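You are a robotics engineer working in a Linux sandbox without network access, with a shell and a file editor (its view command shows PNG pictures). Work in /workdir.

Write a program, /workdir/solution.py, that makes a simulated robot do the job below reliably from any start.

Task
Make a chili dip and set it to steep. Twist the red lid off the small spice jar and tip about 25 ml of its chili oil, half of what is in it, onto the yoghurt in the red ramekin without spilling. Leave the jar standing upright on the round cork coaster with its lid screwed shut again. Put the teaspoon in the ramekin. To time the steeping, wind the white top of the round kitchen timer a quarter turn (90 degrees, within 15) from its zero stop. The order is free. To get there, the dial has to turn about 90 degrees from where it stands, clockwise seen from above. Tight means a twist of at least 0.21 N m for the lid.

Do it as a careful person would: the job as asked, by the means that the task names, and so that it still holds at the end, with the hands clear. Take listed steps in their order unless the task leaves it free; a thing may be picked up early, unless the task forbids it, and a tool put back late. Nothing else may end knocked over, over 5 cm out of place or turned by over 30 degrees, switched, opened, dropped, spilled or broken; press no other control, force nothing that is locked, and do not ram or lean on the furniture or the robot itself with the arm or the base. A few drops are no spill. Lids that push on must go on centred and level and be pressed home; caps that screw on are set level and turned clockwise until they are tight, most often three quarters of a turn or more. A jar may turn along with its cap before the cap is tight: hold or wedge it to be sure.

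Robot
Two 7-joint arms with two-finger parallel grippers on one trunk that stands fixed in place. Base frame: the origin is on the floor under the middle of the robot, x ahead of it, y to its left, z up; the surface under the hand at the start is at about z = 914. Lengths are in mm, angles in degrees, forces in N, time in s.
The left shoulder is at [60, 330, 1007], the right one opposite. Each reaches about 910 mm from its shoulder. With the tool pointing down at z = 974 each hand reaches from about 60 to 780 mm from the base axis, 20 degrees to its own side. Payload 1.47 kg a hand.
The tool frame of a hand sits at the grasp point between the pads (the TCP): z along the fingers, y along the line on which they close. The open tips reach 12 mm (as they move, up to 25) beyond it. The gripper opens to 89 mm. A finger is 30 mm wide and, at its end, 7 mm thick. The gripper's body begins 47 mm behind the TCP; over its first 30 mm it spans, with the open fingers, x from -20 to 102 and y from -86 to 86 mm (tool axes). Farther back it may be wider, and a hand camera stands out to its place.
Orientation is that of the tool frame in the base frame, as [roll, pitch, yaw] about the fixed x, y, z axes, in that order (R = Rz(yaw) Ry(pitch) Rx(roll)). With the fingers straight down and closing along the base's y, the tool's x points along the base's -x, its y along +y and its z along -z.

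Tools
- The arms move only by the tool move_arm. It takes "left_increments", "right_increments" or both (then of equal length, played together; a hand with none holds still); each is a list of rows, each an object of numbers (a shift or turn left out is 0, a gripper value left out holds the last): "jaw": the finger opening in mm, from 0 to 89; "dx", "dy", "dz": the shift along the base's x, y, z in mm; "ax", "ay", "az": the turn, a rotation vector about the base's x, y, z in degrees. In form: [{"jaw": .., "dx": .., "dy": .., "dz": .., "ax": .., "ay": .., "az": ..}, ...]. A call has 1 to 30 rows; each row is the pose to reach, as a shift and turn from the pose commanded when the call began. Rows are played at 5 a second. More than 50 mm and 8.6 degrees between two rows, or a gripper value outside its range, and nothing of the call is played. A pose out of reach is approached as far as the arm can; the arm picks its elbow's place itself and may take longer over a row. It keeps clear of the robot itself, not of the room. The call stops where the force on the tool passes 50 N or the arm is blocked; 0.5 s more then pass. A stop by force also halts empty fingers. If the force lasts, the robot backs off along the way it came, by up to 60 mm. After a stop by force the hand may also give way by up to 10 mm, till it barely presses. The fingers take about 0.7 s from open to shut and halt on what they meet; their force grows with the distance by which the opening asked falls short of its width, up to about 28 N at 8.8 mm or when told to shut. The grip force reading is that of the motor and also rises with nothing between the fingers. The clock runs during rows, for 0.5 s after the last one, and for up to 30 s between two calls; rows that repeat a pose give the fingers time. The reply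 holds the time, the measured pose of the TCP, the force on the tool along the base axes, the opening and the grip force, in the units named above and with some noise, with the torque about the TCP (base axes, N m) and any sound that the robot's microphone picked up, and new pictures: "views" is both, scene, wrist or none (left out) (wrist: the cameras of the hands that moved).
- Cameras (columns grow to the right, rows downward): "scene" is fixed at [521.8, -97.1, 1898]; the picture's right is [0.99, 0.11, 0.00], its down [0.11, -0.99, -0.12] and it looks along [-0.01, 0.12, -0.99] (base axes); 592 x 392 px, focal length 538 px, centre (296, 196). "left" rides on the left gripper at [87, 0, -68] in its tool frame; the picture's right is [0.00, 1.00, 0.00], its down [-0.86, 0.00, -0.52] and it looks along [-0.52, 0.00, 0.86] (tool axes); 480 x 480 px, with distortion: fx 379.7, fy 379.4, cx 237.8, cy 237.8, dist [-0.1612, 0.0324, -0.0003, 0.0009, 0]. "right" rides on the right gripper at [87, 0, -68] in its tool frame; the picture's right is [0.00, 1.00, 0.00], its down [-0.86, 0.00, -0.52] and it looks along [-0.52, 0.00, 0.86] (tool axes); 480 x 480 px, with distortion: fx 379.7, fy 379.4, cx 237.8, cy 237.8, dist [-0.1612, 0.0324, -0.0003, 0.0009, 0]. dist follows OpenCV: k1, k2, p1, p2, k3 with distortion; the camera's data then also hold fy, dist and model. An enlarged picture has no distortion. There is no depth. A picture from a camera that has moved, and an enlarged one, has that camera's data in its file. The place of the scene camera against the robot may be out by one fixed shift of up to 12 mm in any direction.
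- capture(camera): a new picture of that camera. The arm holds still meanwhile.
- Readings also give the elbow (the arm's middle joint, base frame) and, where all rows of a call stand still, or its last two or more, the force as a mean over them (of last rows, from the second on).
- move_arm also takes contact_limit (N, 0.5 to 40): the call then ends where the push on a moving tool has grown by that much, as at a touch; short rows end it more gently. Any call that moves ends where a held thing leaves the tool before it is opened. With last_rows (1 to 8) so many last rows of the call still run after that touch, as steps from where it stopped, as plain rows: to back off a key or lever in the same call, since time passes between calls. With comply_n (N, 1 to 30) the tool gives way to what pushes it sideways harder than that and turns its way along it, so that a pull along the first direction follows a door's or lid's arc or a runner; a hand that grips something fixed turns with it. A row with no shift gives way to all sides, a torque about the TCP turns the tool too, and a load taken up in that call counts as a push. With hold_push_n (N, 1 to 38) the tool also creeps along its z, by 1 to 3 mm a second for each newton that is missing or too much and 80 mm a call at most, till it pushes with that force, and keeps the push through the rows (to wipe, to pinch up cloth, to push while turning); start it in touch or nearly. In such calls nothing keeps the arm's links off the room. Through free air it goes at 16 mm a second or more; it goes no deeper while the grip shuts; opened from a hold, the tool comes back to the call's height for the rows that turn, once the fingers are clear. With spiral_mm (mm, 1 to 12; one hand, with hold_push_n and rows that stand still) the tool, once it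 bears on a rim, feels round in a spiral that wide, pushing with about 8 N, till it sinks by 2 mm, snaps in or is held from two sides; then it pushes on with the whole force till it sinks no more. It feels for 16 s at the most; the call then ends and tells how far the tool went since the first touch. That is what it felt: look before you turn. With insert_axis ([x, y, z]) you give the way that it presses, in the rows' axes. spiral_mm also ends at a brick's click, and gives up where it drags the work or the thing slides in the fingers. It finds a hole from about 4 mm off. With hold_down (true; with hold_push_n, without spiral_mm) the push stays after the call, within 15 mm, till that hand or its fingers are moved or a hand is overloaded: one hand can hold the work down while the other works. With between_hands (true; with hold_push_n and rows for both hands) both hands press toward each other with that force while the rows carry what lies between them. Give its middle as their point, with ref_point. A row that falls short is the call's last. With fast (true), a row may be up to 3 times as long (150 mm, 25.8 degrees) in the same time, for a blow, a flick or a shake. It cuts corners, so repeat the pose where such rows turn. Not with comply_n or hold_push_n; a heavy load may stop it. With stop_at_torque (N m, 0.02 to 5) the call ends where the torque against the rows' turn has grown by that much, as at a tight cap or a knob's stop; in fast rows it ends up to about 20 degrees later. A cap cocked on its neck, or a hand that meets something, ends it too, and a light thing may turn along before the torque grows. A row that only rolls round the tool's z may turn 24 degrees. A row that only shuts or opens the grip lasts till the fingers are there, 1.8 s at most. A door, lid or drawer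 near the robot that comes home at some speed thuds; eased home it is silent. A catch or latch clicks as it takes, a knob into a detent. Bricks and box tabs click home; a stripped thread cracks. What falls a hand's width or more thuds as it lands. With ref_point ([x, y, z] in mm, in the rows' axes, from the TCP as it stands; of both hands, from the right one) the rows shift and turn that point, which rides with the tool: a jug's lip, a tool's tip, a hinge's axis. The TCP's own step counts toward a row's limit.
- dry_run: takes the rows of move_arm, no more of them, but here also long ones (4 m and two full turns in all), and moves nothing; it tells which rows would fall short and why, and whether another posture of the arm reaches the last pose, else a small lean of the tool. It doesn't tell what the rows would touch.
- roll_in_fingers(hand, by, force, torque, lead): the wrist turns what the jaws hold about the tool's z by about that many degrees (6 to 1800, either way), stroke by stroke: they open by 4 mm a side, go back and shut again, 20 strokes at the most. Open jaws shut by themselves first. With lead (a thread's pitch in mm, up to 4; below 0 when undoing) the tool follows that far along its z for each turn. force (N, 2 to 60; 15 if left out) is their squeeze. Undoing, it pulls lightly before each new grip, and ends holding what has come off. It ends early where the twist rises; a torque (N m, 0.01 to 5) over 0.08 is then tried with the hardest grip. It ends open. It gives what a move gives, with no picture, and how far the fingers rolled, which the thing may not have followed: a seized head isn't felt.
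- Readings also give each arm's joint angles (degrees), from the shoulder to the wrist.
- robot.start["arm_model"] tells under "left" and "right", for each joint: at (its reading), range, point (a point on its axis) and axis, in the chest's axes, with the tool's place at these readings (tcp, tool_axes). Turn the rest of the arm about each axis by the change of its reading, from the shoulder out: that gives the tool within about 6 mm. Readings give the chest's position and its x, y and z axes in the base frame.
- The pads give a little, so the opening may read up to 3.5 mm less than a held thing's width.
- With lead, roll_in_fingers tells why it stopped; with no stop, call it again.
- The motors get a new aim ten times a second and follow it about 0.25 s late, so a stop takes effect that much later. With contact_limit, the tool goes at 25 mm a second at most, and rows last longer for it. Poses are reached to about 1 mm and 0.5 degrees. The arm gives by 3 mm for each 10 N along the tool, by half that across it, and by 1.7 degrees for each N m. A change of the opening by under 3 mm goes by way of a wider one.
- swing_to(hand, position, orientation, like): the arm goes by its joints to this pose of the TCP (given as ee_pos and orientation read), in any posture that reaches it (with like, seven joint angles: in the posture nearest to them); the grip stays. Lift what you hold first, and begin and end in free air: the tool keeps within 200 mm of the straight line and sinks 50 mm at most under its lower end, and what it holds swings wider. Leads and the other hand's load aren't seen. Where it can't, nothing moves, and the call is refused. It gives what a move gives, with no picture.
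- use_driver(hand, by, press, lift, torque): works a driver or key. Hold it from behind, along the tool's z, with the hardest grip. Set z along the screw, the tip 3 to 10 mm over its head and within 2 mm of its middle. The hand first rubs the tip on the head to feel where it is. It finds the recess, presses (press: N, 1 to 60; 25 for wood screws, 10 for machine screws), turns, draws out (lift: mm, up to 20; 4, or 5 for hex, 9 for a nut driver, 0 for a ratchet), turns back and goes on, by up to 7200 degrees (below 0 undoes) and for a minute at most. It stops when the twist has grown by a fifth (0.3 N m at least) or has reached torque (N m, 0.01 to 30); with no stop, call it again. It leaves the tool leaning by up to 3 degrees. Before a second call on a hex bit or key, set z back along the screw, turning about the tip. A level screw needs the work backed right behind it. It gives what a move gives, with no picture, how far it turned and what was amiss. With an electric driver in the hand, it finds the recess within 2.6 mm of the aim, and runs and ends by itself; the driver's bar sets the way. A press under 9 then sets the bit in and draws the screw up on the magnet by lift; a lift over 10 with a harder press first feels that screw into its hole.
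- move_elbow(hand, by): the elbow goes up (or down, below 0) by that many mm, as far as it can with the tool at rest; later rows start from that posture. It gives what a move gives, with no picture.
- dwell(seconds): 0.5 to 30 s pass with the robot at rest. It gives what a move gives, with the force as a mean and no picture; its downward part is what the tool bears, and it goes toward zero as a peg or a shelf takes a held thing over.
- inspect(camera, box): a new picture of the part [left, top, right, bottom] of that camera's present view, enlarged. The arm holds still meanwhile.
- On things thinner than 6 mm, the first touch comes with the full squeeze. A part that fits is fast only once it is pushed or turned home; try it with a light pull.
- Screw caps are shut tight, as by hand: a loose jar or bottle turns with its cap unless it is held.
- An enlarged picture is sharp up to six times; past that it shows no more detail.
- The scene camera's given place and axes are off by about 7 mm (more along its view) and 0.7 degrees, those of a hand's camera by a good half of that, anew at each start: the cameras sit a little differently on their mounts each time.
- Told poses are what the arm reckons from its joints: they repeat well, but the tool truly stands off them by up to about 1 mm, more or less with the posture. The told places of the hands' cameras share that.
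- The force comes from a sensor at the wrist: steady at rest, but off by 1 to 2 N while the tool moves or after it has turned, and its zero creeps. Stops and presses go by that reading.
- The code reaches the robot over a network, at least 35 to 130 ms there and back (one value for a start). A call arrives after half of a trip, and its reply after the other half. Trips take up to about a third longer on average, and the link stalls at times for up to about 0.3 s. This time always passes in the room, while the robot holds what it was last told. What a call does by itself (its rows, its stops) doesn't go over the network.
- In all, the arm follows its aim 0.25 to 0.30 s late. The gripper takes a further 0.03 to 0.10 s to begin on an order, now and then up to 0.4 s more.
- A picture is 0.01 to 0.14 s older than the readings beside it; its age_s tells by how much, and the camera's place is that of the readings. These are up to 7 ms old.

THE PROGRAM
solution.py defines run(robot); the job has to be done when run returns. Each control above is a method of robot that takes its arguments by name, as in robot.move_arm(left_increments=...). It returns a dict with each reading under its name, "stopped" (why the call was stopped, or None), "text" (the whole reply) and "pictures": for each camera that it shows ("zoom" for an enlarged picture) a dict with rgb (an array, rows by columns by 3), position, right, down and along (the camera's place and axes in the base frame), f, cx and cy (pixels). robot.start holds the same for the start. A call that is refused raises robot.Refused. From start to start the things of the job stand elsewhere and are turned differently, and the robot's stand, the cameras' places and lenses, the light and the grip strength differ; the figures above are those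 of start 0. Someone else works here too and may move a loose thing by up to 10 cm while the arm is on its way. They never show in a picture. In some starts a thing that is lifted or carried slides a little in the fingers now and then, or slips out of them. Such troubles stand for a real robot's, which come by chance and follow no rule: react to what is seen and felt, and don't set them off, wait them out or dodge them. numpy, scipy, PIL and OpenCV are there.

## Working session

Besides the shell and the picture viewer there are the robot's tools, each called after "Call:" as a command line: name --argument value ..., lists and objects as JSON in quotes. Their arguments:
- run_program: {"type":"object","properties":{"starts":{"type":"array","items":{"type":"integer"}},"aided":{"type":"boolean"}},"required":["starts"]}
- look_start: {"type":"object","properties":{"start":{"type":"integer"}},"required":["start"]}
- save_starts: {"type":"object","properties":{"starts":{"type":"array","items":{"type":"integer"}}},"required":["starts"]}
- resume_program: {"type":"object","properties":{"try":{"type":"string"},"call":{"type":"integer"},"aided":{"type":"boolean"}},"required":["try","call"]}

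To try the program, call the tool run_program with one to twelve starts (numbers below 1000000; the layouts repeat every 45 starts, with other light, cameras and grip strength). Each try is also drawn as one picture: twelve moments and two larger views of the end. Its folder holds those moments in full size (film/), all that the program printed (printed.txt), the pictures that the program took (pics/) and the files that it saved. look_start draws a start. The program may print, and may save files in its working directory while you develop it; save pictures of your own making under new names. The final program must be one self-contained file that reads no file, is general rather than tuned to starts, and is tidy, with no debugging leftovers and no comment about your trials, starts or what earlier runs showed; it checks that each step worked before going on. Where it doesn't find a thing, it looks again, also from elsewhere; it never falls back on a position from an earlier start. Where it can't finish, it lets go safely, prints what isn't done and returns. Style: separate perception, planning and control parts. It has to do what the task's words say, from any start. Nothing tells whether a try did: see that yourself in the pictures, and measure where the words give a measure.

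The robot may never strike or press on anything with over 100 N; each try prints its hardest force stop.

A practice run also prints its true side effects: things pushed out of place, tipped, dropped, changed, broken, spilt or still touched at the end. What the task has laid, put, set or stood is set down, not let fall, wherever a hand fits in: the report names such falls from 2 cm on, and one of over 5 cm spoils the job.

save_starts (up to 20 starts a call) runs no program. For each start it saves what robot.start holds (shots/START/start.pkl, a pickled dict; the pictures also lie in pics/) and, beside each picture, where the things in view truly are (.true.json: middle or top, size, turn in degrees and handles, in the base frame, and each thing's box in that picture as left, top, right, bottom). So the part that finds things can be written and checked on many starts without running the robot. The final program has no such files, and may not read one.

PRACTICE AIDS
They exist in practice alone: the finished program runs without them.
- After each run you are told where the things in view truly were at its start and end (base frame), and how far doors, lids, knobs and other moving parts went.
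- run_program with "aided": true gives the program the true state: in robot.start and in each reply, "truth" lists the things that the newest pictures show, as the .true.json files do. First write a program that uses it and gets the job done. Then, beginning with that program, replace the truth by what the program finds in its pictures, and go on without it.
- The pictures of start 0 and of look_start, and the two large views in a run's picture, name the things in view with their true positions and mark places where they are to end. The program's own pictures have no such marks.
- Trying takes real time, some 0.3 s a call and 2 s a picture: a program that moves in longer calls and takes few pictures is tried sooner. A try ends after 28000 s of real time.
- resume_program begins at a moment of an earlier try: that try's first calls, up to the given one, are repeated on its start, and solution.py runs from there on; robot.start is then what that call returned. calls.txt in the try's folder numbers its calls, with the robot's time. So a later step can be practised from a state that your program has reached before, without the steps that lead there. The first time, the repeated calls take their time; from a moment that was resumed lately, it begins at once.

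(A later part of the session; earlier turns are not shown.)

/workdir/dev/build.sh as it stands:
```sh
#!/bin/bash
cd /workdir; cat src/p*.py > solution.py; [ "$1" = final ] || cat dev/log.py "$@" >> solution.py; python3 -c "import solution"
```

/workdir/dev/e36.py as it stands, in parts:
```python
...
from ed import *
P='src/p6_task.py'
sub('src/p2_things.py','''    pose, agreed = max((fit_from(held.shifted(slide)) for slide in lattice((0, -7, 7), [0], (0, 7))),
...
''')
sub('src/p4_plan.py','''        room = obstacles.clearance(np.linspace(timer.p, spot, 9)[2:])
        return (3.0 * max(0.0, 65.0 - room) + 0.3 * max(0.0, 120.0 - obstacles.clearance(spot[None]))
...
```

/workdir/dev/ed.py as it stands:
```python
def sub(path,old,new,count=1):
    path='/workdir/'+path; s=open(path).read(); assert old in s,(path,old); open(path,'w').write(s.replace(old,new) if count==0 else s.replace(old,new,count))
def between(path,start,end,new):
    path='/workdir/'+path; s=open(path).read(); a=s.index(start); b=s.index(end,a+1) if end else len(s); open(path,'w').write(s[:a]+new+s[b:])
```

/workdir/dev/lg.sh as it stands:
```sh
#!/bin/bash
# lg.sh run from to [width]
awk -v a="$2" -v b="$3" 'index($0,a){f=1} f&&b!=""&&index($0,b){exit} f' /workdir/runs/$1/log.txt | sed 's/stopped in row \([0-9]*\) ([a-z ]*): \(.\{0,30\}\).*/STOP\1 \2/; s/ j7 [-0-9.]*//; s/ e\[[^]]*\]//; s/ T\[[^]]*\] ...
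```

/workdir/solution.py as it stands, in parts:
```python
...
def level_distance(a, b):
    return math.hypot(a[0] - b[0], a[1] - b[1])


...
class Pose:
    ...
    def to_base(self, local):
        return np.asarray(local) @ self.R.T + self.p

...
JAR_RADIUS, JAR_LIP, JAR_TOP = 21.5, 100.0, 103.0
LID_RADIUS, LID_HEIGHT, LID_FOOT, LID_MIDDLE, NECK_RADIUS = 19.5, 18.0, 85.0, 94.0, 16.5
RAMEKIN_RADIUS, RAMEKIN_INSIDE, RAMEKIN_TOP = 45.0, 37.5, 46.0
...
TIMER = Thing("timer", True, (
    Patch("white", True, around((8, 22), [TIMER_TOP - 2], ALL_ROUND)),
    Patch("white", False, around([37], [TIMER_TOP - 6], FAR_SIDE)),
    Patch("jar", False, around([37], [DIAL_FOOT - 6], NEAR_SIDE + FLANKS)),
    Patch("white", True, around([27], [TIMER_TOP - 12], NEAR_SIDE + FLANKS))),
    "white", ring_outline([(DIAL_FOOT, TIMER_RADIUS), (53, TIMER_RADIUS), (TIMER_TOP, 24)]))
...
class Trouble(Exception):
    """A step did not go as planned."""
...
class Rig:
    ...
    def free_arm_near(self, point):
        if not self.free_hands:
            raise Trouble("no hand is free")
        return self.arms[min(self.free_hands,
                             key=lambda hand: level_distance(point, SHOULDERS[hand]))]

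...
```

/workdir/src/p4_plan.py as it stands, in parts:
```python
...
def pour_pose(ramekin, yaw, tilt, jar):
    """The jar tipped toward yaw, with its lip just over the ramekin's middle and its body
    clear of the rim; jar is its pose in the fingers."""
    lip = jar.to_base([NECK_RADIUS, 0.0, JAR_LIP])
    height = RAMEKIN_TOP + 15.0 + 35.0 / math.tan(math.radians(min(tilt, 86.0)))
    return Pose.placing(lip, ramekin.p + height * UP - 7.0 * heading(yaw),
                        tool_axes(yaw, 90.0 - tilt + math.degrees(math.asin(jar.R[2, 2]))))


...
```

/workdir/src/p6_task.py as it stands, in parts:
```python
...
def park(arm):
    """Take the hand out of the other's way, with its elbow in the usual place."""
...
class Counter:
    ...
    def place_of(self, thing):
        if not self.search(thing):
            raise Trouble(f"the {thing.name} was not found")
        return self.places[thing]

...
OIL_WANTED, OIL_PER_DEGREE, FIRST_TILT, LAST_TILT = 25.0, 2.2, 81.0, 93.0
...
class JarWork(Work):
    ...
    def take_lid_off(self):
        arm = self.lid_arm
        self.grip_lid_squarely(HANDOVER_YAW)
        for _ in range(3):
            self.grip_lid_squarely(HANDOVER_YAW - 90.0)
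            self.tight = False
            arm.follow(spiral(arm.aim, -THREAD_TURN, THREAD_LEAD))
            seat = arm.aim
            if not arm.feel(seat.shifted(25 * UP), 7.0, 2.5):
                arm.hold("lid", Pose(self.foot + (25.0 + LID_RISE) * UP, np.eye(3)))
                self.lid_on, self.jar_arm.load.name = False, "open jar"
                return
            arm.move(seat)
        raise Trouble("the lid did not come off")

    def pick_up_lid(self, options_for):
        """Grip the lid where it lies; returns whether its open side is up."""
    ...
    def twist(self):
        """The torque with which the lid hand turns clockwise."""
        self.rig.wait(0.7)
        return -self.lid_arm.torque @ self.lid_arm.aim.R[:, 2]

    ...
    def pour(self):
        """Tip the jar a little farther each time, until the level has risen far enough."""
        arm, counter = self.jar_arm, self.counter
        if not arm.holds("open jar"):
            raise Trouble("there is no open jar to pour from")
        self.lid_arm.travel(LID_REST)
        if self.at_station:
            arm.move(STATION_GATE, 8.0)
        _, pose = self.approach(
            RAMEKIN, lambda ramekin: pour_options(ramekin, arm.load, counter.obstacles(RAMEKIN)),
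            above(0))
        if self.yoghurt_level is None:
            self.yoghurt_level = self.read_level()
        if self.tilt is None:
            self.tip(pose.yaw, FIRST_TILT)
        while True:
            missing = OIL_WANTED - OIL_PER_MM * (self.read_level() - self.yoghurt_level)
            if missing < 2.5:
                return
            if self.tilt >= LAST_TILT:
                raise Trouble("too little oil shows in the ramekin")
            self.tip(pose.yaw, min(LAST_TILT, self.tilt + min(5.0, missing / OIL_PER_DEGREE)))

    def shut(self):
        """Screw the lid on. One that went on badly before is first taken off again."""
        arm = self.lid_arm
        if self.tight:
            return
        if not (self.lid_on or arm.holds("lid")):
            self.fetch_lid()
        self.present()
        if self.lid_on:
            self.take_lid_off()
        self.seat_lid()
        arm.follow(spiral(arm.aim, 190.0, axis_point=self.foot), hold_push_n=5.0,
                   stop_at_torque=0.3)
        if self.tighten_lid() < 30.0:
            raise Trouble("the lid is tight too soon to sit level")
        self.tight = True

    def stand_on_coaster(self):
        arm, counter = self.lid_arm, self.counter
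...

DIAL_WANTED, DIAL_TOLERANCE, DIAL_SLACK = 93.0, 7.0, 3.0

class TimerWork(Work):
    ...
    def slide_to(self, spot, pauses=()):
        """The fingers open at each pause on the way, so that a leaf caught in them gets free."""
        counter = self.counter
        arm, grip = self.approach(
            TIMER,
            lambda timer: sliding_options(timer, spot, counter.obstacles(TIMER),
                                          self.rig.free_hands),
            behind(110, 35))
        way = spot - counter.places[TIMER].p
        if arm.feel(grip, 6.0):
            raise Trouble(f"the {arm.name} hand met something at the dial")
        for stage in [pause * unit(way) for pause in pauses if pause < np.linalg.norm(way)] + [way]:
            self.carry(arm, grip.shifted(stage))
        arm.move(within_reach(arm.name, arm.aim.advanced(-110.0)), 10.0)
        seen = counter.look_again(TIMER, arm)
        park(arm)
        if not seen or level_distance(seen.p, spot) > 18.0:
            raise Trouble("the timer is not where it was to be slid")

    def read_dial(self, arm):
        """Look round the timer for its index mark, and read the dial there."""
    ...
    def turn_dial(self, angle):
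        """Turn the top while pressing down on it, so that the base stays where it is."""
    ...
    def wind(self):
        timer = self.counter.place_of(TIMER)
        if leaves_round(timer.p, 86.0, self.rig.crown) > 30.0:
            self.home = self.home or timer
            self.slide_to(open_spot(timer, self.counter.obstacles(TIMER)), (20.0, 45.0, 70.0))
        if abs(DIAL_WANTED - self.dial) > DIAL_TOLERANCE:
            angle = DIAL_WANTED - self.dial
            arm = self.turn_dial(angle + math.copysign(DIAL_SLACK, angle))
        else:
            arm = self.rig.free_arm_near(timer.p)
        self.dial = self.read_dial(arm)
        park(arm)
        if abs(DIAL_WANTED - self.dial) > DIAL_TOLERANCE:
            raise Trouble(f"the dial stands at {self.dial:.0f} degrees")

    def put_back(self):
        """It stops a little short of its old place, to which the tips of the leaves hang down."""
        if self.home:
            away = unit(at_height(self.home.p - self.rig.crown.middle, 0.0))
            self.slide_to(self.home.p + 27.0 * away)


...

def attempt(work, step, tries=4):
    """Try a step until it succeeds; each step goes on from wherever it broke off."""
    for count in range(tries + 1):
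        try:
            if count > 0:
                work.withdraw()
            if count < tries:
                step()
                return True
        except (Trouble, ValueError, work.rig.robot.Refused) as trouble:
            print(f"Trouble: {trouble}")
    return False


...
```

```bash
cd /workdir; for r in 035_start936 035_start932; do dev/lg.sh $r "> put_back" "" 170 | grep -v "^< note\|capture\|^< clear_look\|inspect\|dial \|timer yaw" | awk '/> carry/{f=1} f' | head -48; echo; done; grep -l "VASE" runs/03*/log.txt | while read f; do echo $f $(grep VASE $f | awk '{print $3}' | sort -n | tail -1); done
```

```text
> carry(left, P[541.3 404.2 973. ]y39s[ -0. -30.])
 513 t850 l n3 p[363.0, 269.0, 973.1] o[-179.8, 30.0, -140.5] F[-0.2, 0.0, -0.1] w62.0 j[ 31 -45 -2 159 -35 59]
 514 t851 l n2 p[362.9, 269.6, 978.3] o[-179.9, 30.0, -140.6] F[0.2, 0.0, -2.1] w62.0 j[ 31 -45 -2 158 -34 60]
 515 t861 l n23 {'contact_limit': 5.0} p[541.7, 404.3, 978.9] o[-179.8, 30.0, -140.6] F[-1.2, -0.2, -1.7] w62.0 j[ 23 -12 -26 136 -39 37]
 in leaves 38
 held kitchen timer in left off [ 0.3 0.4 -0.3] tilt 0 expected 0
 leaves 17.5
 MOVED round vase [771. 458. 989.] -> [783. 465. 994.] tilt 10
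 VASE tilt 10
 517 t863 l n8 {'contact_limit': 3.0} p[541.1, 404.1, 973.3] o[-179.8, 30.0, -140.6] F[-0.1, -0.4, -0.2] w62.0 j[ 23 -12 -26 136 -40 36] STOP8 the force on the tool chang
 in leaves 33
 held kitchen timer in left off [ 0.7 0.8 -0. ] tilt 0 expected 0
 VASE tilt 10
 519 t864 l n2 p[541.0, 404.0, 973.3] o[-179.8, 30.1, -140.7] F[-0.7, -0.3, 0.0] w76.0 j[ 23 -12 -26 136 -40 36]
 in leaves 33
 leaves 16.1
 VASE tilt 9
 521 t867 l n11 p[498.5, 368.9, 1068.5] o[-179.8, 30.1, -140.7] F[0.1, 0.0, 0.1] w76.0 j[ 25 -26 -18 132 -36 56]
 in leaves 14
 525 t872 l n13 p[270.3, 400.5, 1249.8] o[179.9, -0.1, -110.0] F[0.7, -0.7, -0.9] w76.0 j[ 17 -38 -16 99 -11 118]

> carry(left, P[476.4 271.3 973. ]y29s[ -0. -30.])
 361 t607 l n3 p[372.3, 97.4, 972.7] o[-179.8, 30.3, -150.5] F[0.1, -0.1, 0.3] w61.6 j[ 50 -20 1 141 -35 59]
 362 t608 l n2 p[372.1, 97.1, 978.5] o[-179.8, 30.2, -150.5] F[0.1, -0.1, -2.1] w61.6 j[ 50 -20 1 140 -34 60]
 363 t617 l n21 {'contact_limit': 5.0} p[475.9, 271.6, 978.6] o[-179.8, 30.2, -150.5] F[-1.0, -0.2, -1.8] w61.6 j[ 37 -25 -20 145 -44 45]
 in leaves 14
 held kitchen timer in left off [ 0.4 0.1 -0.6] tilt 0 expected 0
 leaves 37.2
 MOVED round vase [718. 408. 989.] -> [728. 416. 993.] tilt 9
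 VASE tilt 9
 365 t619 l n8 {'contact_limit': 3.0} p[475.3, 271.5, 972.7] o[-179.8, 30.2, -150.5] F[-0.1, -0.6, -1.7] w61.6 j[ 37 -24 -20 146 -44 44] STOP7 the force on the tool chang
 in leaves 8
 held kitchen timer in left off [ 0.7 0.4 -0.7] tilt 0 expected 0
 leaves 37.2
 VASE tilt 7
 367 t620 l n2 p[476.4, 271.3, 972.5] o[-179.8, 30.2, -150.6] F[0.4, -0.3, -0.1] w75.6 j[ 37 -24 -20 146 -44 44]
 in leaves 11
 MOVED kitchen timer [481. 275. 931.] -> [453. 257. 931.] tilt 0
 MOVED round vase [726. 415. 993.] -> [718. 410. 989.] tilt 0
 369 t623 l n12 p[427.9, 244.4, 1067.5] o[-179.8, 30.2, -150.6] F[0.5, -0.3, 0.0] w75.6 j[ 40 -36 -11 139 -36 64]
 372 t628 l n15 p[270.5, 400.1, 1249.7] o[179.9, 0.2, -110.3] F[0.2, -0.4, -0.2] w75.6 j[ 27 -40 -19 99 -14 120]
! slide_to Trouble('the timer is not where it was to be slid')
> withdraw()
 373 t629 l n1 p[270.6, 399.9, 1249.7] o[179.9, 0.2, -110.4] F[0.3, -0.5, -0.1] w75.6 j[ 27 -40 -19 99 -14 120]
 374 t630 r n1 p[269.7, -400.0, 1250.3] o[179.8, 0.2, 110.2] F[0.3, -0.5, -0.3] w76.0 j[ 24 -40 -18 99 -13 119]
> put_back()
> slide_to([482.9 275. 914. ])
> approach(timer, (.,.))
< choose = (left,opt(15 P[446.7 254.3 973. ]y25s[ 0. -30.] w36 m360))
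 376 t634 l n15 p[397.1, 231.9, 1067.8] o[179.9, 29.8, -155.6] F[0.5, -0.1, 0.0] w88.8 j[ 41 -42 -8 143 -34 66]
 379 t637 l n2 p[397.1, 231.9, 1068.0] o[180.0, 29.8, -155.6] F[0.3, -0.4, 0.0] w75.6 j[ 41 -42 -8 143 -34 66]
 380 t641 l n16 {'contact_limit': 6.0} p[431.9, 247.3, 1003.2] o[180.0, 29.8, -155.5] F[-0.1, 0.3, -0.1] w75.6 j[ 40 -35 -15 148 -40 52]
< approach = (left,P[448.2 255. 973. ]y25s[ 0. -30.])
 383 t644 l n8 {'contact_limit': 6.0} p[448.8, 255.6, 972.7] o[-180.0, 29.8, -155.6] F[0.1, 0.0, 0.2] w75.6 j[ 38 -30 -18 150 -44 45]
> carry(left, P[476.1 271.9 973. ]y25s[ 0. -30.])
 384 t646 l n3 p[449.0, 255.6, 973.0] o[179.9, 29.8, -155.6] F[0.1, -0.1, 0.2] w61.6 j[ 38 -30 -18 150 -44 45]
 in leaves 0
 386 t647 l n2 p[448.8, 255.0, 978.1] o[179.9, 29.8, -155.6] F[0.1, 0.2, -1.9] w61.6 j[ 38 -30 -17 149 -43 46]
 387 t649 l n4 {'contact_limit': 5.0} p[476.7, 272.3, 978.9] o[-179.9, 30.2, -155.4] F[-0.2, 0.2, -1.9] w61.6 j[ 37 -26 -21 146 -44 43]
 in leaves 14
 SLID kitchen timer in left off [ 2.2 0.7 -1.4] tilt 0 expected 0
 389 t651 l n8 {'contact_limit': 3.0} p[476.9, 272.2, 973.0] o[-179.9, 30.1, -155.5] F[-0.2, 0.2, 0.5] w61.6 j[ 37 -26 -21 147 -44 42] STOP7 the force on the tool changed
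 in leaves 8
 SLID kitchen timer in left off [ 2.7 0. -1.5] tilt 0 expected 0
 391 t652 l n2 p[476.9, 272.2, 973.0] o[-179.9, 30.1, -155.5] F[0.0, -0.1, 0.5] w75.6 j[ 37 -26 -21 147 -44 42]
 in leaves 12
 393 t655 l n12 p[426.8, 248.9, 1068.0] o[-179.9, 30.2, -155.5] F[0.1, 0.2, 0.1] w75.6 j[ 40 -38 -12 141 -36 62]
 396 t660 l n15 p[269.6, 400.0, 1249.8] o[179.9, 0.1, -109.9] F[-0.1, -0.3, 0.1] w75.6 j[ 26 -40 -18 99 -14 119]

runs/031_start35/log.txt 3
runs/031_start9/log.txt 5
runs/034_start38/log.txt 4
runs/035_start932/log.txt 9
runs/035_start936/log.txt 10
```

```bash
cd /workdir; cat > dev/e40.py <<'EOF'
from ed import *
sub('src/p4_plan.py', '''    clear of the rim; jar is its pose in the fingers."""
    lip = jar.to_base([NECK_RADIUS, 0.0, JAR_LIP])
    height = RAMEKIN_TOP + 15.0 +''', '''    clear of the rim even if it sags in the fingers; jar is its pose in them."""
    lip = jar.to_base([NECK_RADIUS, 0.0, JAR_LIP])
    height = RAMEKIN_TOP + 21.0 +''')
between('src/p6_task.py', '''        if abs(DIAL_WANTED - self.dial) > DIAL_TOLERANCE:
            angle =''', '''    def put_back''', '''        for _ in range(3):
            angle = DIAL_WANTED - self.dial
            if abs(angle) > DIAL_TOLERANCE:
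                arm = self.turn_dial(DIAL_SLIP * angle)
            else:
                arm = self.rig.free_arm_near(self.counter.place_of(TIMER).p)
            self.dial = self.read_dial(arm)
            park(arm)
            if abs(DIAL_WANTED - self.dial) <= DIAL_TOLERANCE:
                return
        raise Trouble(f"the dial stands at {self.dial:.0f} degrees")

''')
sub('src/p6_task.py', 'DIAL_WANTED, DIAL_TOLERANCE, DIAL_SLACK = 93.0, 7.0, 3.0', '''# The dial is wound a little over, as it runs down, and lags a little behind the wrist.
DIAL_WANTED, DIAL_TOLERANCE, DIAL_LAG = 93.0, 7.0, 0.035''')
sub('src/p6_task.py', 'self.turn_dial(DIAL_SLIP * angle)', 'self.turn_dial(angle * (1.0 + DIAL_LAG))')
sub('src/p6_task.py', 'level_distance(seen.p, spot) > 18.0', 'level_distance(seen.p, spot) > 12.0')
sub('src/p6_task.py', 'self.home.p + 27.0 * away', 'self.home.p + 32.0 * away')
sub('src/p6_task.py', 'def attempt(work, step, tries=4)', 'def attempt(work, step, tries=6)')
EOF
cd dev && python3 e40.py && cd .. && dev/build.sh final && rm -f log.txt && awk 'length>100' solution.py; tail -75 solution.py | head -50; ls runs | tail -5
```

```text
        counter = self.counter
        arm, grip = self.approach(
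            TIMER,
            lambda timer: dial_options(timer, counter.obstacles(TIMER), self.rig.free_hands, angle),
            above(95, 28))
        self.grasp(arm, grip, "dial", 2 * TIMER_RADIUS)
        arm.play([arm.aim] * 10, hold_push_n=12.0)
        yaw = arm.aim.yaw
        arm.play(spiral(arm.aim, angle, step=4.0), hold_push_n=12.0, stop_at_torque=0.5)
        self.dial += wrap(yaw - arm.aim.yaw)
        arm.move(arm.aim.shifted(3 * UP))
        arm.open(89.0)
        arm.rise(35.0)
        return arm

    def wind(self):
        timer = self.counter.place_of(TIMER)
        if leaves_round(timer.p, 86.0, self.rig.crown) > 30.0:
            self.home = self.home or timer
            self.slide_to(open_spot(timer, self.counter.obstacles(TIMER)), (20.0, 45.0, 70.0))
        for _ in range(3):
            angle = DIAL_WANTED - self.dial
            if abs(angle) > DIAL_TOLERANCE:
                arm = self.turn_dial(angle * (1.0 + DIAL_LAG))
            else:
                arm = self.rig.free_arm_near(self.counter.place_of(TIMER).p)
            self.dial = self.read_dial(arm)
            park(arm)
            if abs(DIAL_WANTED - self.dial) <= DIAL_TOLERANCE:
                return
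        raise Trouble(f"the dial stands at {self.dial:.0f} degrees")

    def put_back(self):
        """It stops a little short of its old place, to which the tips of the leaves hang down."""
        if self.home:
            away = unit(at_height(self.home.p - self.rig.crown.middle, 0.0))
            self.slide_to(self.home.p + 32.0 * away)


# ======================================================================================
# The job as a whole
# ======================================================================================

def attempt(work, step, tries=6):
    """Try a step until it succeeds; each step goes on from wherever it broke off."""
    for count in range(tries + 1):
        try:
            if count > 0:
                work.withdraw()
            if count < tries:
035_start936
035_start938
035_start940
035_start942
035_start944
```

```bash
cd /workdir; cat > dev/e41.py <<'EOF'
from ed import *
sub('src/p6_task.py', '''            if missing < 2.5:
                return
''', '''            if missing < 2.5:
                print(f"About {OIL_WANTED - missing:.0f} ml of oil are on the yoghurt.")
                return
''')
sub('src/p6_task.py', '''            raise Trouble("the lid is tight too soon to sit level")
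        self.tight = True
''', '''            raise Trouble("the lid is tight too soon to sit level")
        self.tight = True
        print(f"The lid is tight at {self.twist():.2f} N m.")
''')
sub('src/p6_task.py', '''            if abs(DIAL_WANTED - self.dial) <= DIAL_TOLERANCE:
                return
''', '''            if abs(DIAL_WANTED - self.dial) <= DIAL_TOLERANCE:
                print(f"The dial is wound to {self.dial:.0f} degrees.")
                return
''')
EOF
cd dev && python3 e41.py && cd .. && dev/build.sh final && rm -f log.txt && awk 'length>100' solution.py; wc solution.py
```

```text
 2179 10862 98718 solution.py
```

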